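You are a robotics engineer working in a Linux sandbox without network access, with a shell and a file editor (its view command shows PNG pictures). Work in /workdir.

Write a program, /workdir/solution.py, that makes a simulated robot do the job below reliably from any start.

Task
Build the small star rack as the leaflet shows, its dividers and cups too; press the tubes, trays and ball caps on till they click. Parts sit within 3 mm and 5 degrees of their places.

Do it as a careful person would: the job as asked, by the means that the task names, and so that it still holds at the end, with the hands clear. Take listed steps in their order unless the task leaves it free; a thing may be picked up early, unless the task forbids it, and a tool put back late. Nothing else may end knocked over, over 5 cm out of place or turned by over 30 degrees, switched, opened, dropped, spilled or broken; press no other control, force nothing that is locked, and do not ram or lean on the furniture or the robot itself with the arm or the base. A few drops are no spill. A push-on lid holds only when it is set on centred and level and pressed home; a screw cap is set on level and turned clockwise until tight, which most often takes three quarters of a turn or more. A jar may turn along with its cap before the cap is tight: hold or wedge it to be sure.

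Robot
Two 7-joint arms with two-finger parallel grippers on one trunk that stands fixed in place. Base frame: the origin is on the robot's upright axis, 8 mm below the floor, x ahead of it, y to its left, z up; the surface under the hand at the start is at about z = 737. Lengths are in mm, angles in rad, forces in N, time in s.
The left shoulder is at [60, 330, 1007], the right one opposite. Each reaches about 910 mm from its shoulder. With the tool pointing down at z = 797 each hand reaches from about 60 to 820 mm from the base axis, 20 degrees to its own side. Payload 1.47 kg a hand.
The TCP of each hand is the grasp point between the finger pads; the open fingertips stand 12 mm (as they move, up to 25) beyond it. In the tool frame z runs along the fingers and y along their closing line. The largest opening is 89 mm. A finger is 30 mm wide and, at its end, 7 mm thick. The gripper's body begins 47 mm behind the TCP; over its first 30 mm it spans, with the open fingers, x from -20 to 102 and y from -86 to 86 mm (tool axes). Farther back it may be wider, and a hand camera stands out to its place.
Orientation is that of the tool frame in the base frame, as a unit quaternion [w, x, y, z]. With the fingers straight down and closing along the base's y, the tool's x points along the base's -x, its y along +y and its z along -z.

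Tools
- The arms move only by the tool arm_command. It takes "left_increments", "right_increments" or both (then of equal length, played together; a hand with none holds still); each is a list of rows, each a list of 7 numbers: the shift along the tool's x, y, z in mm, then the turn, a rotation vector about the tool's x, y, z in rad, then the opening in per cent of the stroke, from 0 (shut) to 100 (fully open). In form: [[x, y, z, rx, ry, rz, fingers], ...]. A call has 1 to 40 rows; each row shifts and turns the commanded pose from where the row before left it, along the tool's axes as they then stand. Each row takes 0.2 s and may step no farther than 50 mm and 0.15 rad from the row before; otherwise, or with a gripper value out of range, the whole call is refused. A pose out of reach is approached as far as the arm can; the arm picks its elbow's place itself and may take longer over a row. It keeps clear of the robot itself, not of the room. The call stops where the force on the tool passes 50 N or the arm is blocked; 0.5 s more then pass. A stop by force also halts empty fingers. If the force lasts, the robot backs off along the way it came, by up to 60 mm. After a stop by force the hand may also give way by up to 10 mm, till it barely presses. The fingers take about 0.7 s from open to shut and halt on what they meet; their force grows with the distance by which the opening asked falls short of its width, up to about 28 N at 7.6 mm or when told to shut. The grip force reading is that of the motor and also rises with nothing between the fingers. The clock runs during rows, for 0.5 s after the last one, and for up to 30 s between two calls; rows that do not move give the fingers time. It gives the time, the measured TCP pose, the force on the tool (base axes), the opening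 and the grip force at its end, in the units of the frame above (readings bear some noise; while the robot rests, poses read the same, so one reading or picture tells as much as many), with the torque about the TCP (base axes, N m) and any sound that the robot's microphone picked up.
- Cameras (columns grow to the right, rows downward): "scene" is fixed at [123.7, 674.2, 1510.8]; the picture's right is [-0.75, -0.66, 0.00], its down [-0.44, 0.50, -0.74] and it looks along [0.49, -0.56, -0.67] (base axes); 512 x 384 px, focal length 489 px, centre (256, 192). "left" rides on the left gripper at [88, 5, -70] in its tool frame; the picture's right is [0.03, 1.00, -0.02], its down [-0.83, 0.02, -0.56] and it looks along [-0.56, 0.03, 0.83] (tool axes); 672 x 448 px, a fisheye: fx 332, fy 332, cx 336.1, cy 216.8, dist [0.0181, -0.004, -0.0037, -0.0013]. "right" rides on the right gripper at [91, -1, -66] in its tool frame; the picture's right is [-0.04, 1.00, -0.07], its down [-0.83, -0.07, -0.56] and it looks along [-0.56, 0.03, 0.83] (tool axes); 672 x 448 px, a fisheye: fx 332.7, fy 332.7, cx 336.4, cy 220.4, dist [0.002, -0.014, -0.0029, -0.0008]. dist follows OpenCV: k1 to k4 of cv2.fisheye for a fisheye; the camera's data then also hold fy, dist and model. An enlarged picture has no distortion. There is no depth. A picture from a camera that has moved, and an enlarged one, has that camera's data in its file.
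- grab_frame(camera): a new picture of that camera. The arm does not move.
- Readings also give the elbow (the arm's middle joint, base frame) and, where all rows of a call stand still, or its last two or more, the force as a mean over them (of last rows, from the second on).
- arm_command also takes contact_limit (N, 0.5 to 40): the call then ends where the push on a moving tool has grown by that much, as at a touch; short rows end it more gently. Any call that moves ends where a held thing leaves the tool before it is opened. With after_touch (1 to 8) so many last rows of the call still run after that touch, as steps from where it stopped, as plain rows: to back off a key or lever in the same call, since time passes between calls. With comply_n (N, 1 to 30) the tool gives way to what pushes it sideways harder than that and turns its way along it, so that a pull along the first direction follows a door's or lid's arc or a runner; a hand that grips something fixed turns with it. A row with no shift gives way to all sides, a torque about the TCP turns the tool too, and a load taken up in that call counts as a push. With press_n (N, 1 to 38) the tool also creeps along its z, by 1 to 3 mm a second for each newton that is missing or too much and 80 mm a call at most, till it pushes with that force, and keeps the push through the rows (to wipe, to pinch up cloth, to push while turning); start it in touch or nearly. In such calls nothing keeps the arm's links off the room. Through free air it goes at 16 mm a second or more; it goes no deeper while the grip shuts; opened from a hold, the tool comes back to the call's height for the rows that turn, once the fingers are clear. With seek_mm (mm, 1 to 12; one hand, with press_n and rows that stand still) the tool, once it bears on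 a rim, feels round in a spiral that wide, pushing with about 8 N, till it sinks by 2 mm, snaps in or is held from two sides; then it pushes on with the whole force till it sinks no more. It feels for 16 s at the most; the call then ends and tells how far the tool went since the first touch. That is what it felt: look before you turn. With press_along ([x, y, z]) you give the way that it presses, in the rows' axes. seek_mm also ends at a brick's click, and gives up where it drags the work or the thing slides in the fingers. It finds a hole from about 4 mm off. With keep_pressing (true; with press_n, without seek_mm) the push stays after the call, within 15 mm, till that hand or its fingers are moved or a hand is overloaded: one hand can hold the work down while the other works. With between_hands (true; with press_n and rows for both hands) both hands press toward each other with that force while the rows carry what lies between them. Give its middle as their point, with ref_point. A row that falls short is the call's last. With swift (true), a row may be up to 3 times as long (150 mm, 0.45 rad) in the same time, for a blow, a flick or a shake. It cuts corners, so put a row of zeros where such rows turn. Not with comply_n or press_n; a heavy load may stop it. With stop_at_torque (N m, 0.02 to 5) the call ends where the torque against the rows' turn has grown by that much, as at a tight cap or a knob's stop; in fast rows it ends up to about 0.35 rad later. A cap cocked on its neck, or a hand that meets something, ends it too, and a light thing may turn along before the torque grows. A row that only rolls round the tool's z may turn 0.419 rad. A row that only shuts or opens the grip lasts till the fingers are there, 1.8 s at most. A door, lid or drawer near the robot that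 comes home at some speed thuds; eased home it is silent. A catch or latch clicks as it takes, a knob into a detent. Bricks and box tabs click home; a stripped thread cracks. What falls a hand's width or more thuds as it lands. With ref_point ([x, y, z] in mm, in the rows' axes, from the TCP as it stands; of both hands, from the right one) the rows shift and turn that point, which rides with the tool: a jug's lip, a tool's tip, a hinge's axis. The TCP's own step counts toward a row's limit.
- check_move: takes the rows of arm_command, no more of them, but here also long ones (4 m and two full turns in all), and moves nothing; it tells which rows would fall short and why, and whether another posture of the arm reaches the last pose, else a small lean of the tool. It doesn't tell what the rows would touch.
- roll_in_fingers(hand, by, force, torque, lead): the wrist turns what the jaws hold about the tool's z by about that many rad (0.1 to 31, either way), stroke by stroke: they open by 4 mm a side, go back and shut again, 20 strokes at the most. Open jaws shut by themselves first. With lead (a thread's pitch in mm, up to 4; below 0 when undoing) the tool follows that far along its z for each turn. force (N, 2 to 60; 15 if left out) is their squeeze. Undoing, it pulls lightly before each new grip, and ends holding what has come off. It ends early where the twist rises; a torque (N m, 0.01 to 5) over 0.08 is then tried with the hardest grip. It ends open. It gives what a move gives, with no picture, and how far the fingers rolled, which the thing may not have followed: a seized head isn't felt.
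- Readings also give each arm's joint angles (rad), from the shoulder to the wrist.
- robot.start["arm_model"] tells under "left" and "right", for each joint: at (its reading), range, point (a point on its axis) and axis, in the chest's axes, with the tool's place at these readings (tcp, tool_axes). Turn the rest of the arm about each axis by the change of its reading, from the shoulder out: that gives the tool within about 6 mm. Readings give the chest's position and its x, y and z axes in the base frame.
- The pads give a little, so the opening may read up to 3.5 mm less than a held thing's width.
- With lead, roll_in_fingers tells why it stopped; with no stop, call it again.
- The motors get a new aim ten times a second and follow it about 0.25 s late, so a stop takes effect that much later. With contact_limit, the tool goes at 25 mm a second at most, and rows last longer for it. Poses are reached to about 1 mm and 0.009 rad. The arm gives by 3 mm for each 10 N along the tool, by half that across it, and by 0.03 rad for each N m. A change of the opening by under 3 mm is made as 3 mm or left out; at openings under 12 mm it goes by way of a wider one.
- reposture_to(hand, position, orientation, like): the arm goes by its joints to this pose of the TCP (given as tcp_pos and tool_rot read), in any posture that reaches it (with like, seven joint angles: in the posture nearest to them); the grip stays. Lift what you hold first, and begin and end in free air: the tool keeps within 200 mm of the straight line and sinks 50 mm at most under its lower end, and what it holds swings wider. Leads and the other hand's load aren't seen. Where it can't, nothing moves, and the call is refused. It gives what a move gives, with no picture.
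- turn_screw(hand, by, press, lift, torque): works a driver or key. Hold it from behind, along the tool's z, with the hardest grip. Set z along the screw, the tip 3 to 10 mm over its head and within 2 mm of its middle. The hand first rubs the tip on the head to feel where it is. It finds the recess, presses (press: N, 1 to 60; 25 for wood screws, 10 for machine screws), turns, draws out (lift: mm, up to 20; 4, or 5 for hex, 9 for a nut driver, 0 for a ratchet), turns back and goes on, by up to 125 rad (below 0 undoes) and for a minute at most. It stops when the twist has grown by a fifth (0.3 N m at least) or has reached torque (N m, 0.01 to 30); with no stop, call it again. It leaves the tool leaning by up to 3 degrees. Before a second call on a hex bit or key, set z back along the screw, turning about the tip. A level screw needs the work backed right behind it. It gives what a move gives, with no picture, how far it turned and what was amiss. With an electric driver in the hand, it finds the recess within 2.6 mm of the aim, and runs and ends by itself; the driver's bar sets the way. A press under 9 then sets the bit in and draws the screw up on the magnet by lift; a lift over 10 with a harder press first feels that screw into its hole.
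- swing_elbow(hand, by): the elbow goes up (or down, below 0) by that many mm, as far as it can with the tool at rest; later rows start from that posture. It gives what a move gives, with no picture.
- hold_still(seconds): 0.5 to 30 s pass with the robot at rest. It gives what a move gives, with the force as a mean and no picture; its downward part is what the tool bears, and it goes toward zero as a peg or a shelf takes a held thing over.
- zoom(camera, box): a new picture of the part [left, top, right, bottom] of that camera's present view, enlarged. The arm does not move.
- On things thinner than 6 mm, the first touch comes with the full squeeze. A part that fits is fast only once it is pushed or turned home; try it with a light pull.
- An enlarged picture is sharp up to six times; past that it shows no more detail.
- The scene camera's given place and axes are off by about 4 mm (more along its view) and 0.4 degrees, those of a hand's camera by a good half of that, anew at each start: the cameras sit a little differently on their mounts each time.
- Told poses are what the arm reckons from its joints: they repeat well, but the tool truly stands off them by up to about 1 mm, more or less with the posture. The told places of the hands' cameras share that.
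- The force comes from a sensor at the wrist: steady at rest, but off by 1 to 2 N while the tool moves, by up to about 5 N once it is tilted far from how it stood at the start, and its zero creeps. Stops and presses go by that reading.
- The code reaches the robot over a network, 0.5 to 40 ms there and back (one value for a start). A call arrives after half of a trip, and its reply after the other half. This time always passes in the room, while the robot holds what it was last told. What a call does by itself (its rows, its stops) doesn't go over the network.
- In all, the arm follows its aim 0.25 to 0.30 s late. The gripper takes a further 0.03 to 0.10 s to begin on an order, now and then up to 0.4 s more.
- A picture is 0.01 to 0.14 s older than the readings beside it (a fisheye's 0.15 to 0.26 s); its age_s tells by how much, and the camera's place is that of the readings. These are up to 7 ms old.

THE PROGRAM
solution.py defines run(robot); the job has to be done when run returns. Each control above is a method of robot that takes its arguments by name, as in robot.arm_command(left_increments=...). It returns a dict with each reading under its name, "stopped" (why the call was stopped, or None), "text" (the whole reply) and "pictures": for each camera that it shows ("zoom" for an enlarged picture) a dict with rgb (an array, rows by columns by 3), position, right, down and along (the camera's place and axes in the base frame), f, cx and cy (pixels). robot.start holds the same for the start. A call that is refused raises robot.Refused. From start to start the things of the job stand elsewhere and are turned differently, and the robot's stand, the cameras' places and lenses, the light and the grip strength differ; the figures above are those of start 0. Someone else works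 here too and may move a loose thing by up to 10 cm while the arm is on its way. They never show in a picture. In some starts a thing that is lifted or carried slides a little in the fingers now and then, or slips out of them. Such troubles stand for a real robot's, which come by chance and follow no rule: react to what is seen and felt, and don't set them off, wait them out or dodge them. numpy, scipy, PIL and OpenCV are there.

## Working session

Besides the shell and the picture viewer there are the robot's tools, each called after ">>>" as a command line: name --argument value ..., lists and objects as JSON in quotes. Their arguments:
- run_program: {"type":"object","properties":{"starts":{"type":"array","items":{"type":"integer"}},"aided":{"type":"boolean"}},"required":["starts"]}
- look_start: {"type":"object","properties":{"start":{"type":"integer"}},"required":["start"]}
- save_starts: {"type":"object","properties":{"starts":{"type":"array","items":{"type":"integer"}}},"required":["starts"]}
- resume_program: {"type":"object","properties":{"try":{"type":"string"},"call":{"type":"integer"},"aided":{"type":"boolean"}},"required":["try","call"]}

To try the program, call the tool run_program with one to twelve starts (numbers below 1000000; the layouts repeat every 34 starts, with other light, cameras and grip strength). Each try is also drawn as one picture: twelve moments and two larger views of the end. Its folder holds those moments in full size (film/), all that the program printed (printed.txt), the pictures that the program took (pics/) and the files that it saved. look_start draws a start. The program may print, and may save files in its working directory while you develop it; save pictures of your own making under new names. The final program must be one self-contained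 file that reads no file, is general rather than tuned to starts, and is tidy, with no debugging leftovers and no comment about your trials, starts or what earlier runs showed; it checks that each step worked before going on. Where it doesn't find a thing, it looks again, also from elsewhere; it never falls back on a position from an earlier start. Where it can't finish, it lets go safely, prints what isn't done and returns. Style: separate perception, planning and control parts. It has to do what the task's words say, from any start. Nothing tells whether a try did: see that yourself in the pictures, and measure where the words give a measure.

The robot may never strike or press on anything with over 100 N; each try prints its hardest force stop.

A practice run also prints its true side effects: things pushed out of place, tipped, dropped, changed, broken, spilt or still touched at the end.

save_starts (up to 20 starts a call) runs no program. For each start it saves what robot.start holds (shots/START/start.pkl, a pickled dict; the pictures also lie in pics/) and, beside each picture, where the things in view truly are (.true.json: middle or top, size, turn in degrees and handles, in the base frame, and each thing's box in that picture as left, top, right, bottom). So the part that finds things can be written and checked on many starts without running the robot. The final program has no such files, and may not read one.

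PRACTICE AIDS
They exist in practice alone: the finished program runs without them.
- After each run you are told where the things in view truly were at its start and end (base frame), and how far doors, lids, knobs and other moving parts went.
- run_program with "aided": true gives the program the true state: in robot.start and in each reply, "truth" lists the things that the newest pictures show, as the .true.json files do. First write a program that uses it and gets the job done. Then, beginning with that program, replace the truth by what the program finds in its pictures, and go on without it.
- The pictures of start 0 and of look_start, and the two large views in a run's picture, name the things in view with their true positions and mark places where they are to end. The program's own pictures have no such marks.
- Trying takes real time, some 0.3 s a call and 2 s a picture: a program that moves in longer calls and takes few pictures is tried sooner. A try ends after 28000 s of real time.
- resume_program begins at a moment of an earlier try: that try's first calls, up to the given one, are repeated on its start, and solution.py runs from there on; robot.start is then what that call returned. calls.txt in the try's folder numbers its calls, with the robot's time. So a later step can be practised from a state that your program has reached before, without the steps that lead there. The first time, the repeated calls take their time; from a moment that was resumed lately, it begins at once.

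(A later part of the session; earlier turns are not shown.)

>>> run_program --starts '[1,2,3,5,7,11,12,15]'

```text
start 1: the program ran to its end; ended at 722 s after 530 calls; force stops 0; side effects: none; picture: runs/025_start1/film.png
truly, at the start (base frame, mm): pink star tray middle [578.0, 114.0, 760.0], turned 132.0 degrees; purple divider middle [345.0, 175.0, 751.0], turned -159.0 degrees; purple divider middle [314.0, 188.0, 751.0], turned -173.0 degrees; purple divider middle [383.0, 46.0, 751.0], turned -12.0 degrees; purple divider middle [327.0, 31.0, 751.0], turned 157.0 degrees; purple hanging cup middle [312.0, 434.0, 753.0], turned -66.0 degrees; purple hanging cup middle [378.0, -210.0, 753.0], turned 135.0 degrees; yellow star tray middle [516.0, 456.0, 760.0], turned 84.0 degrees; orange star tray middle [621.0, -220.0, 756.0], turned 139.0 degrees; white tube middle [420.0, -75.0, 765.0], turned 23.0 degrees; white tube middle [375.0, 312.0, 765.0], turned 146.0 degrees; white tube middle [463.0, -173.0, 765.0], turned 89.0 degrees; white tube middle [421.0, -115.0, 765.0], turned -70.0 degrees; blue tube middle [368.0, 403.0, 765.0], turned 36.0 degrees; blue tube middle [358.0, 482.0, 765.0], turned 158.0 degrees; blue tube middle [357.0, 376.0, 765.0], turned -19.0 degrees
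truly, at the end (base frame, mm): pink star tray middle [544.0, 43.0, 760.0], turned 82.0 degrees; purple divider middle [545.0, 44.0, 873.0], turned -98.0 degrees; purple divider middle [389.0, 135.0, 738.0], turned -2.0 degrees; purple divider middle [550.0, 82.0, 767.0], turned -98.0 degrees; purple divider middle [538.0, 3.0, 767.0], turned -98.0 degrees; purple hanging cup middle [312.0, 434.0, 753.0], turned -66.0 degrees; purple hanging cup middle [378.0, -210.0, 753.0], turned 135.0 degrees; yellow star tray middle [544.0, 43.0, 866.0], turned 82.0 degrees; orange star tray middle [544.0, 43.0, 972.0], turned 82.0 degrees; white tube middle [473.0, -36.0, 813.0], turned 38.0 degrees; white tube middle [497.0, 139.0, 813.0], turned 131.0 degrees; white tube middle [591.0, -52.0, 813.0], turned 89.0 degrees; white tube middle [616.0, 122.0, 813.0], turned -41.0 degrees; blue tube middle [616.0, 122.0, 919.0], turned 50.0 degrees; blue tube middle [473.0, -36.0, 919.0], turned 145.0 degrees; blue tube middle [497.0, 139.0, 919.0], turned -49.0 degrees
Stopped: no hand can get at the purple divider.
Steps not done: 8 (purple divider), 9 (w
wall 1129 sim 722 cpu 80 calls 530

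start 2: the program ran to its end; ended at 1180 s after 854 calls; force stops 0; side effects: none; picture: runs/025_start2/film.png
truly, at the start (base frame, mm): pink star tray middle [625.0, -55.0, 769.0], turned -35.0 degrees; purple divider middle [449.0, 67.0, 761.0], turned 178.0 degrees; purple divider middle [402.0, 90.0, 761.0], turned -34.0 degrees; purple divider middle [443.0, -83.0, 761.0], turned 178.0 degrees; purple divider middle [393.0, -81.0, 761.0], turned -20.0 degrees; purple hanging cup middle [417.0, 312.0, 762.0], turned -54.0 degrees; purple hanging cup middle [394.0, -324.0, 762.0], turned -93.0 degrees; yellow star tray middle [611.0, 317.0, 766.0], turned 78.0 degrees; orange star tray middle [636.0, -310.0, 769.0], turned 48.0 degrees; white tube middle [457.0, -289.0, 774.0], turned 169.0 degrees; white tube middle [453.0, -367.0, 774.0], turned 72.0 degrees; white tube middle [507.0, 294.0, 774.0], turned 162.0 degrees; white tube middle [492.0, -251.0, 774.0], turned 161.0 degrees; blue tube middle [476.0, -179.0, 774.0], turned 63.0 degrees; blue tube middle [497.0, 357.0, 774.0], turned -47.0 degrees; blue tube middle [468.0, 175.0, 774.0], turned 75.0 degrees
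truly, at the end (base frame, mm): pink star tray middle [552.0, -12.0, 769.0], turned -91.0 degrees; purple divider middle [553.0, 28.0, 777.0], turned -91.0 degrees; purple divider middle [552.0, -12.0, 883.0], turned -91.0 degrees; purple divider middle [552.0, -52.0, 777.0], turned -91.0 degrees; purple divider middle [552.0, -12.0, 989.0], turned -91.0 degrees; purple hanging cup middle [554.0, 94.0, 979.0], turned 89.0 degrees; purple hanging cup middle [552.0, -117.0, 979.0], turned -91.0 degrees; yellow star tray middle [552.0, -12.0, 876.0], turned 89.0 degrees; orange star tray middle [552.0, -12.0, 982.0], turned 89.0 degrees; white tube middle [494.0, 77.0, 823.0], turned -145.0 degrees; white tube middle [491.0, -99.0, 823.0], turned 74.0 degrees; white tube middle [614.0, 75.0, 823.0], turned 148.0 degrees; white tube middle [611.0, -101.0, 823.0], turned 176.0 degrees; blue tube middle [611.0, -101.0, 929.0], turned 18.0 degrees; blue tube middle [494.0, 77.0, 929.0], turned -77.0 degrees; blue tube middle [491.0, -99.0, 929.0], turned 46.0 degrees
The rack is built.
wall 1690 sim 1180 cpu 107 calls 854

start 3: the program ran to its end; ended at 981 s after 680 calls; force stops 0; side effects: mini ball3 on the floor; picture: runs/025_start3/film.png
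truly, at the start (base frame, mm): pink star tray middle [605.0, 15.0, 759.0], turned -79.0 degrees; purple divider middle [418.0, 99.0, 750.0], turned -156.0 degrees; purple divider middle [379.0, 96.0, 750.0], turned -179.0 degrees; purple divider middle [419.0, -29.0, 750.0], turned 29.0 degrees; purple divider middle [373.0, -52.0, 750.0], turned -178.0 degrees; purple hanging cup middle [381.0, 335.0, 752.0], turned -161.0 degrees; purple hanging cup middle [431.0, -333.0, 752.0], turned -5.0 degrees; yellow star tray middle [644.0, -236.0, 755.0], turned 160.0 degrees; orange star tray middle [582.0, 318.0, 759.0], turned 94.0 degrees; white tube middle [451.0, -226.0, 764.0], turned -70.0 degrees; white tube middle [431.0, 281.0, 764.0], turned -77.0 degrees; white tube middle [435.0, 368.0, 764.0], turned 4.0 degrees; white tube middle [482.0, -172.0, 764.0], turned 152.0 degrees; blue tube middle [453.0, -286.0, 764.0], turned 117.0 degrees; blue tube middle [463.0, 232.0, 764.0], turned -56.0 degrees; blue tube middle [463.0, 309.0, 764.0], turned 135.0 degrees
truly, at the end (base frame, mm): pink star tray middle [540.0, -11.0, 759.0], turned -87.0 degrees; purple divider middle [538.0, 28.0, 766.0], turned -87.0 degrees; purple divider middle [540.0, -12.0, 979.0], turned 93.0 degrees; purple divider middle [542.0, -52.0, 766.0], turned 93.0 degrees; purple divider middle [540.0, -12.0, 872.0], turned -87.0 degrees; purple hanging cup middle [381.0, 335.0, 752.0], turned -161.0 degrees; purple hanging cup middle [429.0, -333.0, 752.0], turned -3.0 degrees; yellow star tray middle [540.0, -11.0, 865.0], turned -87.0 degrees; orange star tray middle [540.0, -11.0, 971.0], turned 93.0 degrees; white tube middle [605.0, -96.0, 812.0], turned -54.0 degrees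; white tube middle [595.0, 80.0, 812.0], turned -91.0 degrees; white tube middle [485.0, -102.0, 812.0], turned 153.0 degrees; blue tube middle [485.0, -102.0, 918.0], turned 148.0 degrees; blue tube middle [595.0, 80.0, 918.0], turned -69.0 degrees; blue tube middle [605.0, -96.0, 918.0], turned -85.0 degrees; white ball cap middle [605.0, -96.0, 1003.0], turned 148.0 degrees
Stopped: no hand can get at the white cap.
Steps not done: 9 (white cap), 10 (purpl
wall 1512 sim 981 cpu 167 calls 680

start 5: the program ran to its end; ended at 1257 s after 878 calls; force stops 0; side effects: none; picture: runs/025_start5/film.png
truly, at the start (base frame, mm): pink star tray middle [576.0, 120.0, 773.0], turned -90.0 degrees; purple divider middle [412.0, 156.0, 765.0], turned -24.0 degrees; purple divider middle [335.0, 147.0, 765.0], turned -7.0 degrees; purple divider middle [420.0, 26.0, 765.0], turned 178.0 degrees; purple divider middle [356.0, 1.0, 765.0], turned 148.0 degrees; purple hanging cup middle [392.0, 339.0, 766.0], turned -179.0 degrees; purple hanging cup middle [322.0, -213.0, 766.0], turned 98.0 degrees; yellow star tray middle [589.0, 350.0, 773.0], turned -1.0 degrees; orange star tray middle [593.0, -219.0, 773.0], turned -53.0 degrees; white tube middle [462.0, 253.0, 778.0], turned 171.0 degrees; white tube middle [429.0, -256.0, 778.0], turned -115.0 degrees; white tube middle [455.0, 391.0, 778.0], turned -91.0 degrees; white tube middle [416.0, -210.0, 778.0], turned 176.0 degrees; blue tube middle [451.0, -101.0, 778.0], turned -39.0 degrees; blue tube middle [429.0, -147.0, 778.0], turned 49.0 degrees; blue tube middle [466.0, 439.0, 778.0], turned 122.0 degrees
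truly, at the end (base frame, mm): pink star tray middle [513.0, 57.0, 773.0], turned -94.0 degrees; purple divider middle [510.0, 17.0, 781.0], turned -94.0 degrees; purple divider middle [512.0, 57.0, 993.0], turned -93.0 degrees; purple divider middle [515.0, 97.0, 781.0], turned -94.0 degrees; purple divider middle [513.0, 57.0, 887.0], turned 86.0 degrees; purple hanging cup middle [520.0, 163.0, 983.0], turned 86.0 degrees; purple hanging cup middle [506.0, -48.0, 983.0], turned -94.0 degrees; yellow star tray middle [513.0, 57.0, 880.0], turned -94.0 degrees; orange star tray middle [513.0, 57.0, 986.0], turned -94.0 degrees; white tube middle [578.0, 141.0, 827.0], turned 155.0 degrees; white tube middle [447.0, -27.0, 827.0], turned -86.0 degrees; white tube middle [458.0, 149.0, 827.0], turned -122.0 degrees; white tube middle [567.0, -34.0, 827.0], turned -172.0 degrees; blue tube middle [567.0, -34.0, 933.0], turned -115.0 degrees; blue tube middle [447.0, -27.0, 933.0], turned 62.0 degrees; blue tube middle [458.0, 149.0, 933.0], turned 75.0 degrees
The rack is built.
wall 1806 sim 1257 cpu 153 calls 878

start 7: the program ran to its end; ended at 774 s after 585 calls; force stops 0; side effects: none; picture: runs/025_start7/film.png
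truly, at the start (base frame, mm): pink star tray middle [554.0, -228.0, 773.0], turned 162.0 degrees; purple divider middle [425.0, -94.0, 765.0], turned -27.0 degrees; purple divider middle [397.0, -69.0, 765.0], turned 173.0 degrees; purple divider middle [430.0, -224.0, 765.0], turned 173.0 degrees; purple divider middle [364.0, -233.0, 765.0], turned -5.0 degrees; purple hanging cup middle [416.0, 172.0, 766.0], turned -6.0 degrees; purple hanging cup middle [363.0, -416.0, 766.0], turned -66.0 degrees; yellow star tray middle [632.0, 73.0, 773.0], turned -11.0 degrees; orange star tray middle [619.0, -445.0, 773.0], turned 74.0 degrees; white tube middle [439.0, -466.0, 778.0], turned -143.0 degrees; white tube middle [519.0, 121.0, 778.0], turned 126.0 degrees; white tube middle [460.0, -335.0, 778.0], turned -161.0 degrees; white tube middle [503.0, 195.0, 778.0], turned -3.0 degrees; blue tube middle [412.0, -499.0, 778.0], turned 24.0 degrees; blue tube middle [487.0, 74.0, 778.0], turned -17.0 degrees; blue tube middle [468.0, -386.0, 778.0], turned -56.0 degrees
truly, at the end (base frame, mm): pink star tray middle [549.0, -123.0, 773.0], turned 83.0 degrees; purple divider middle [545.0, -163.0, 781.0], turned -97.0 degrees; purple divider middle [550.0, -123.0, 887.0], turned 83.0 degrees; purple divider middle [554.0, -84.0, 781.0], turned -97.0 degrees; purple divider middle [549.0, -123.0, 993.0], turned 83.0 degrees; purple hanging cup middle [416.0, 172.0, 766.0], turned -6.0 degrees; purple hanging cup middle [363.0, -416.0, 766.0], turned -66.0 degrees; yellow star tray middle [549.0, -123.0, 879.0], turned 83.0 degrees; orange star tray middle [549.0, -123.0, 986.0], turned 83.0 degrees; white tube middle [479.0, -203.0, 826.0], turned -113.0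 degrees; white tube middle [598.0, -217.0, 826.0], turned 93.0 degrees; white tube middle [619.0, -43.0, 826.0], turned -130.0 degrees; white tube middle [500.0, -28.0, 826.0], turned -18.0 degrees; blue tube middle [479.0, -203.0, 932.0], turned 69.0 degrees; blue tube middle [500.0, -28.0, 932.0], turned -32.0 degrees; blue tube middle [598.0, -217.0, 932.0], turned -42.0 degrees
Stopped: the white cap can't be put down as it is held.
Steps not done: 9 (white cap), 10 (purpl
wall 1250 sim 774 cpu 98 calls 585

start 11: the program ran to its end; ended at 1220 s after 829 calls; force stops 0; side effects: none; picture: runs/025_start11/film.png
truly, at the start (base frame, mm): pink star tray middle [593.0, -36.0, 759.0], turned 70.0 degrees; purple divider middle [439.0, -18.0, 750.0], turned 169.0 degrees; purple divider middle [381.0, -15.0, 750.0], turned -175.0 degrees; purple divider middle [446.0, -145.0, 750.0], turned 178.0 degrees; purple divider middle [381.0, -160.0, 750.0], turned -179.0 degrees; purple hanging cup middle [420.0, 251.0, 752.0], turned 5.0 degrees; purple hanging cup middle [406.0, -399.0, 752.0], turned -135.0 degrees; yellow star tray middle [611.0, 202.0, 759.0], turned 87.0 degrees; orange star tray middle [661.0, -347.0, 759.0], turned 37.0 degrees; white tube middle [497.0, -401.0, 764.0], turned 95.0 degrees; white tube middle [511.0, 168.0, 764.0], turned 74.0 degrees; white tube middle [516.0, 214.0, 764.0], turned 166.0 degrees; white tube middle [474.0, 265.0, 764.0], turned -131.0 degrees; blue tube middle [478.0, -241.0, 764.0], turned -49.0 degrees; blue tube middle [465.0, -300.0, 764.0], turned -148.0 degrees; blue tube middle [466.0, -350.0, 764.0], turned -148.0 degrees
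truly, at the end (base frame, mm): pink star tray middle [544.0, -50.0, 759.0], turned 88.0 degrees; purple divider middle [545.0, -10.0, 766.0], turned 88.0 degrees; purple divider middle [544.0, -50.0, 873.0], turned -92.0 degrees; purple divider middle [543.0, -90.0, 766.0], turned -92.0 degrees; purple divider middle [544.0, -50.0, 979.0], turned -92.0 degrees; purple hanging cup middle [548.0, 55.0, 969.0], turned 88.0 degrees; purple hanging cup middle [542.0, -156.0, 969.0], turned -92.0 degrees; yellow star tray middle [544.0, -50.0, 865.0], turned 88.0 degrees; orange star tray middle [544.0, -50.0, 971.0], turned 88.0 degrees; white tube middle [601.0, -140.0, 812.0], turned 125.0 degrees; white tube middle [607.0, 36.0, 812.0], turned 75.0 degrees; white tube middle [481.0, -136.0, 812.0], turned 136.0 degrees; white tube middle [487.0, 40.0, 812.0], turned -160.0 degrees; blue tube middle [601.0, -140.0, 918.0], turned -34.0 degrees; blue tube middle [487.0, 40.0, 918.0], turned -118.0 degrees; blue tube middle [481.0, -136.0, 918.0], turned -117.0 degrees
The rack is built.
wall 1722 sim 1220 cpu 138 calls 828

start 12: the program ran to its end; ended at 832 s after 601 calls; force stops 0; side effects: none; picture: runs/025_start12/film.png
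truly, at the start (base frame, mm): pink star tray middle [570.0, 30.0, 770.0], turned -118.0 degrees; purple divider middle [399.0, 81.0, 761.0], turned -179.0 degrees; purple divider middle [360.0, 63.0, 761.0], turned 178.0 degrees; purple divider middle [400.0, -69.0, 761.0], turned -180.0 degrees; purple divider middle [350.0, -69.0, 761.0], turned -180.0 degrees; purple hanging cup middle [369.0, 296.0, 763.0], turned 179.0 degrees; purple hanging cup middle [348.0, -365.0, 763.0], turned 38.0 degrees; yellow star tray middle [587.0, -202.0, 770.0], turned 165.0 degrees; orange star tray middle [575.0, 284.0, 770.0], turned -83.0 degrees; white tube middle [440.0, 237.0, 775.0], turned 106.0 degrees; white tube middle [422.0, -208.0, 775.0], turned 86.0 degrees; white tube middle [443.0, 288.0, 775.0], turned -37.0 degrees; white tube middle [417.0, -253.0, 775.0], turned -120.0 degrees; blue tube middle [420.0, -348.0, 775.0], turned -126.0 degrees; blue tube middle [436.0, 339.0, 775.0], turned -106.0 degrees; blue tube middle [419.0, -299.0, 775.0], turned -113.0 degrees
truly, at the end (base frame, mm): pink star tray middle [518.0, 6.0, 770.0], turned 89.0 degrees; purple divider middle [517.0, -34.0, 777.0], turned -91.0 degrees; purple divider middle [517.0, 6.0, 990.0], turned 89.0 degrees; purple divider middle [519.0, 46.0, 777.0], turned -91.0 degrees; purple divider middle [519.0, 6.0, 884.0], turned 89.0 degrees; purple hanging cup middle [369.0, 296.0, 763.0], turned 179.0 degrees; purple hanging cup middle [348.0, -365.0, 763.0], turned 38.0 degrees; yellow star tray middle [518.0, 6.0, 876.0], turned -91.0 degrees; orange star tray middle [518.0, 6.0, 982.0], turned -91.0 degrees; white tube middle [579.0, 93.0, 823.0], turned 91.0 degrees; white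 tube middle [576.0, -83.0, 823.0], turned 100.0 degrees; white tube middle [456.0, -81.0, 823.0], turned -85.0 degrees; white tube middle [460.0, 95.0, 823.0], turned -90.0 degrees; blue tube middle [456.0, -81.0, 929.0], turned -97.0 degrees; blue tube middle [579.0, 93.0, 929.0], turned -137.0 degrees; blue tube middle [576.0, -83.0, 929.0], turned -98.0 degrees
Stopped: no hand can get at the white cap.
Steps not done: 9 (white cap), 10 (purpl
wall 1349 sim 832 cpu 140 calls 601

start 15: the program ran to its end; ended at 900 s after 509 calls; force stops 0; side effects: mini ball3 on the floor; mini cup1 on the floor; picture: runs/025_start15/film.png
truly, at the start (base frame, mm): pink star tray middle [572.0, 57.0, 774.0], turned -156.0 degrees; purple divider middle [441.0, 44.0, 766.0], turned -160.0 degrees; purple divider middle [391.0, 45.0, 766.0], turned -167.0 degrees; purple divider middle [460.0, -110.0, 766.0], turned -169.0 degrees; purple divider middle [420.0, -90.0, 766.0], turned 179.0 degrees; purple hanging cup middle [383.0, 301.0, 767.0], turned 165.0 degrees; purple hanging cup middle [434.0, -314.0, 767.0], turned 13.0 degrees; yellow star tray middle [589.0, 351.0, 771.0], turned 91.0 degrees; orange star tray middle [702.0, -278.0, 774.0], turned -22.0 degrees; white tube middle [525.0, -219.0, 779.0], turned 162.0 degrees; white tube middle [560.0, -293.0, 779.0], turned 156.0 degrees; white tube middle [469.0, 261.0, 779.0], turned -146.0 degrees; white tube middle [469.0, 351.0, 779.0], turned -77.0 degrees; blue tube middle [462.0, 176.0, 779.0], turned 108.0 degrees; blue tube middle [521.0, -250.0, 779.0], turned 48.0 degrees; blue tube middle [473.0, 216.0, 779.0], turned -132.0 degrees
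truly, at the end (base frame, mm): pink star tray middle [868.0, 34.0, 812.0], turned -100.0 degrees; purple divider middle [508.0, 83.0, 756.0], turned 173.0 degrees; purple divider middle [884.0, -11.0, 807.0], turned -103.0 degrees; purple divider middle [561.0, -474.0, 758.0], turned 0.0 degrees; purple hanging cup middle [484.0, 534.0, 759.0], turned 34.0 degrees; yellow star tray middle [972.0, 15.0, 812.0], turned 80.0 degrees; orange star tray middle [747.0, -305.0, 772.0], turned -8.0 degrees; white tube middle [906.0, -57.0, 744.0], turned -100.0 degrees; white tube middle [904.0, -67.0, 864.0], turned 80.0 degrees; white tube middle [936.0, 116.0, 759.0], turned -100.0 degrees; white tube middle [934.0, 106.0, 879.0], turned -100.0 degrees; blue tube middle [829.0, 153.0, 744.0], turned -168.0 degrees; blue tube middle [791.0, -258.0, 744.0], turned 125.0 degrees; blue tube middle [964.0, 127.0, 744.0], turned -16.0 degrees; white ball cap middle [936.0, 145.0, 746.0], turned 8.0 degrees; white ball cap middle [804.0, 298.0, 746.0], turned -19.0 degrees
Stopped: the rack is not where it was.
Steps not done: 5 (purple divider), 6 (b
wall 1442 sim 900 cpu 76 calls 509
```

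```bash
cd /workdir && ./st 25
```

```text
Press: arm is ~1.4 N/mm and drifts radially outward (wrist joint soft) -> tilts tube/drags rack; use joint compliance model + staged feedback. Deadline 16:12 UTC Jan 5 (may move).
dev/ed.py: sub(filenum,a,b), put(filenum,defname,newtext). ./mkres RUN START CALL [extra.py] builds a resume program from saved job state (call numbers of '== STEP' lines).
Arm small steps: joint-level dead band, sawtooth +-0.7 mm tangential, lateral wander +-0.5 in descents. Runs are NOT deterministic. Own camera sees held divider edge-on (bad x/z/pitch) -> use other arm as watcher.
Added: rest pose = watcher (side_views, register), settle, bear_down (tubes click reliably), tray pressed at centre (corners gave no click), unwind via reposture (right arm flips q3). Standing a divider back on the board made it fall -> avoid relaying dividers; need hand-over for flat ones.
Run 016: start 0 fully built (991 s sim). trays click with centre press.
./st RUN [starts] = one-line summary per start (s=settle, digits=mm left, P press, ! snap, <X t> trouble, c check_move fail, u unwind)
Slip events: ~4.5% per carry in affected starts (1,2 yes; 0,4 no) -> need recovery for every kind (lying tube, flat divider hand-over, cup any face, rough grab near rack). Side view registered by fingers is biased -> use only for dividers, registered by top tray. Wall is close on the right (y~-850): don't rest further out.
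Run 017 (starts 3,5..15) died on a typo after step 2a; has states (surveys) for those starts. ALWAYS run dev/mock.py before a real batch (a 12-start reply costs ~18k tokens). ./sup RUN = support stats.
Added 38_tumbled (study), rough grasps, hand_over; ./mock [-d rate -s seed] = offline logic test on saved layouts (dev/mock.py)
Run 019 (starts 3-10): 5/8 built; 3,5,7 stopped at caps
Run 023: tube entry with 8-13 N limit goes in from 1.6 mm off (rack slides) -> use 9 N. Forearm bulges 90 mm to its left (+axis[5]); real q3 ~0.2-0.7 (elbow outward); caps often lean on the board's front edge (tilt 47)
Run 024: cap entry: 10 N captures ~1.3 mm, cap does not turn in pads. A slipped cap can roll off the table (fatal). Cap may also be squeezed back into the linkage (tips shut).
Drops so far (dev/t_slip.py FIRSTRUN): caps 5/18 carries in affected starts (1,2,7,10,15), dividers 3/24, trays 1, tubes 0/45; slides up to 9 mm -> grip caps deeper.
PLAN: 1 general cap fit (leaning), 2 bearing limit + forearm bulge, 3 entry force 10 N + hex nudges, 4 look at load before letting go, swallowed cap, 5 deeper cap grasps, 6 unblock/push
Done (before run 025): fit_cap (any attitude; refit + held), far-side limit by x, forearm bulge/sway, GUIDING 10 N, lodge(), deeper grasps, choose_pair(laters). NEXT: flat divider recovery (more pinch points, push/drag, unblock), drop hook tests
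1 u 1tr:(Rcap)DuD 2di:s1 2di:s1 3tu:s.P! 3tu:s.P! 3tu:s.P! 3tu:s.P! 4tr:<X370> 4tr:s.P! 5di:s. 6tu:s.P! 6tu:s10s.P! 6tu:s.P! 6tu:s.P! 7tr:s.P! 8di:[thud]<X670> 8di:<X699> 8di:(Rdiv)<X705> 8di:(Rdiv)<X705> 8di:(Rdiv)<X705> 8di:(Rdiv)<X705> 8di:(Rdiv)<X705> 8di:(Rdiv)<X705> 8di:(Rdiv)<X705> 8di:(Rdiv)<X705> 8di:(Rdiv)<X705> 8di:(Rdiv)<X705> 8di:(Rdiv)
2 u 1tr:(Rcap)DD 2di:s2 2di:s. 3tu:s6s7s7s6s8s7s7s7<X291>D 3tu:s.P! 3tu:s.P! 3tu:s.P! 3tu:s.P! 4tr:s.P! 5di:s2 6tu:s.P! 6tu:s.P! 6tu:s.P! 6tu:s.P! 7tr:s.P! 8di:s. 9ca:s.P! 9ca:[thud]<X876> 9ca:s.P! 9ca:s.P! 9ca:s7s.P! 10cu:<X1093> 10cu:s. 10cu:s4
3 u 1tr:(Rcap)DD<X140> 1tr: 2di:s. 2di:s. 3tu:s.P! 3tu:s.P! 3tu:s.P! 3tu:s.P! 4tr:s.P! 5di:s. 6tu:s.P! 6tu:s.P! 6tu:s.P! 6tu:s1P! 7tr:s.P! 8di:s. 9ca:s.P! 9ca:s.P! 9ca:[thud]<X800> 9ca:[thud](Rcap)Ds.Pu! 9ca:(Rcap)<X948> 9ca:(Rcap)<X948> 9ca:(Rcap)<X948> 9ca:(Rcap)<X948> 9ca:(Rcap)<X948> 9ca:(Rcap)<X948> 9ca:(Rcap)<X948> 9ca:(Rcap)<X948> 9ca:(Rcap)<X948> 9ca:(Rcap)<X948> 9ca:(Rcap)<X948> 9ca:(Rcap)
5 u 1tr:(Rcap)DD 2di:s. 2di:s. 3tu:s.P! 3tu:s.P! 3tu:s.P! 3tu:s.P! 4tr:s.P! 5di:s. 6tu:s.P! 6tu:s.P! 6tu:s.P! 6tu:s.P! 7tr:s.P! 8di:s. 9ca:[thud]<X674> 9ca:s.P! 9ca:s.P! 9ca:(Rcap)Ds.P! 9ca:(Rcap)D[thud]<X964> 9ca:(Rcap)D[thud]<X1029> 9ca:(Rcap)D[thud]<X1091> 9ca:s.s.P! 10cu:<X1175> 10cu:s. 10cu:s.
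7 u 1tr:D 2di:s1 2di:s2 3tu:s11s11s.P! 3tu:s11s!1 3tu:s.P! 3tu:s10s.P! 4tr:s.P! 5di:s1 6tu:s.P! 6tu:s.P! 6tu:s11s11s.P! 6tu:s.P! 7tr:s.P! 8di:s. 9ca:s.P! 9ca:s.<X728> 9ca:<X731> 9ca:<X731> 9ca:<X731> 9ca:<X731> 9ca:<X731> 9ca:<X731> 9ca:<X731> 9ca:<X731> 9ca:<X731> 9ca:<X731> 9ca:<X731> 9ca:277
11 u 1tr:(Rcap)DD 2di:s. 2di:us1 3tu:s.P! 3tu:s11s.P! 3tu:s.P! 3tu:s.P! 4tr:s.P! 5di:s. 6tu:s.P! 6tu:s.P! 6tu:s.P! 6tu:s.P! 7tr:s.P! 8di:s. 9ca:s.P! 9ca:(Rcap)Du[thud]<X797> 9ca:(Rcap)Ds.Pu! 9ca:(Rcap)Ds.P! 9ca:(Rcap)Dus.P! 10cu:s. 10cu:s.
12 uu 1tr:D 2di:s2 2di:s2{s0.77 1.7 1.1} 3tu:s.P! 3tu:s.P! 3tu:s.P! 3tu:s.P! 4tr:s.P! 5di:s. 6tu:s.P! 6tu:s.P! 6tu:s.P! 6tu:s.P! 7tr:s.P! 8di:s. 9ca:s.P! 9ca:(Rcap)<X681> 9ca:s.P! 9ca:s.P! 9ca:(Rcap)<X797> 9ca:(Rcap)<X797> 9ca:(Rcap)<X797> 9ca:(Rcap)<X797> 9ca:(Rcap)<X797> 9ca:(Rcap)<X797> 9ca:(Rcap)<X797> 9ca:(Rcap)<X797> 9ca:(Rcap)<X797> 9ca:(Rcap)<X797> 9ca:(Rcap)<X797> 9ca:(Rcap)
15 u 1tr:uD 2di:s.{s0.76 2.4 1.0} 2di:s. 3tu:s.P! 3tu:s.P! 3tu:s.P! 3tu:s.P! 4tr:s.P! 5di:[thud]<X411>Du 5di:<X450> 5di:<X457> 5di:ffH<X542> 5di:<X577> 5di:<X614> 5di:<X651> 5di:<X687> 5di:<X723> 5di:<X762> 5di:<X798> 5di:<X834> 5di:.
```

```bash
cd /workdir && wc -l src/* && cat lg st && ls && ls dev
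```

```text
   245 src/10_geometry.py
   205 src/20_models.py
   240 src/30_fitting.py
   224 src/35_finding.py
   126 src/38_tumbled.py
   193 src/40_tracking.py
   106 src/50_kinematics.py
   169 src/55_terrain.py
   368 src/60_grasps.py
   163 src/70_arm.py
   359 src/75_skills.py
   170 src/80_job.py
  2568 total
#!/bin/bash
# lg RUN START FROM TO [all]: log lines between two times
f=$(printf "/workdir/runs/%03d_start%s/log.txt" $1 $2)
awk -v a=${3:-0} -v b=${4:-99999} '($1+0>=a && $1+0<=b) || $2 !~ /^#/' $f | { if [ -z "$5" ]; then grep -v "   go \|SEARCH\|   opening"; else cat; fi; } | sed -E 's/ +/ /g; s/\[ /[/g; s/ \]/]/g; s/-0\. /0 /g; s/([0-9])\. /\1 /g' | cut -c1-${W:-170}
#!/usr/bin/env python
# st RUN [starts]: one line per start: per part the seat attempts (mm left at each stop), presses, events
import sys,glob,re
for d in sorted(glob.glob('/workdir/runs/%03d_start*'%int(sys.argv[1])),key=lambda s:int(s.split('start')[-1])):
    s=d.split('start')[-1]
    if sys.argv[2:] and s not in sys.argv[2:]: continue
    out=''; mode=None
    for l in open(d+'/log.txt'):
        m=re.search(r'STEP (\d+) \w+ (\w+)',l)
        if m: out+=' %s%s:'%(m[1],m[2][:2]); mode=None
        for k,c in (('SEAT',''),('PRESS','P'),('SET_DOWN','D'),('FINISH',''),('HAND_OVER','H'),('DRAG','G')):
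            if ' '+k in l: mode=k; out+=c
        if 'RELAY' in l: out+='(R%s)'%l.split()[-1][:3]
        if 'RECOVER' in l: out+='<X%d>'%float(l.split()[0])
        if 'HEARD' in l: out+='!'*l.count('snap')+'[thud]'*('thud' in l)
        if 'CHECK' in l: out+='c'
        if 'reposture' in l: out+='u'
        if 'FORGOT' in l: out+='f'
        if mode=='SEAT':
            if 'settle' in l: out+='s'
            m=re.search(r'feel . \S+ left (\S+)',l)
            if m and float(m[1])>0: out+='%d'%round(float(m[1]))
            elif m: out+='.'
        m=re.search(r'seated.*s(\S+) n\d+ off \[(.*?)\] r\[(.*?)\]',l)
        if m:
            a,b=(max(abs(float(x)) for x in m[k].split()) for k in (2,3))
            if a>1.6 or b>2 or float(m[1])<.6: out+='{s%s %.1f %.1f}'%(m[1],a,b)
    print(s,out)
__pycache__
dev
lg
mk
mkres
mock
mont.py
pics
runs
shots
solution.py
src
st
start0
sup
tmp
dims2.py
dims3.py
dims4.py
dims5.py
dims6.py
dims7.py
dims_tray.py
dv.py
ed.py
fv.py
mock.py
plan_plot.py
rect.py
t_arm.py
t_arm2.py
t_board.py
t_board2.py
t_cal.py
t_cap.py
t_cap2.py
t_caps.py
t_col.py
t_comp.py
t_cue.py
t_find.py
t_kin.py
t_ortho.py
t_ortho2.py
t_plan.py
t_plan2.py
t_q3.py
t_reach.py
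t_show.py
t_slip.py
t_white.py
tap.py
x1.py
x2.py
x3.py
xlib.py
xlib2.py
```

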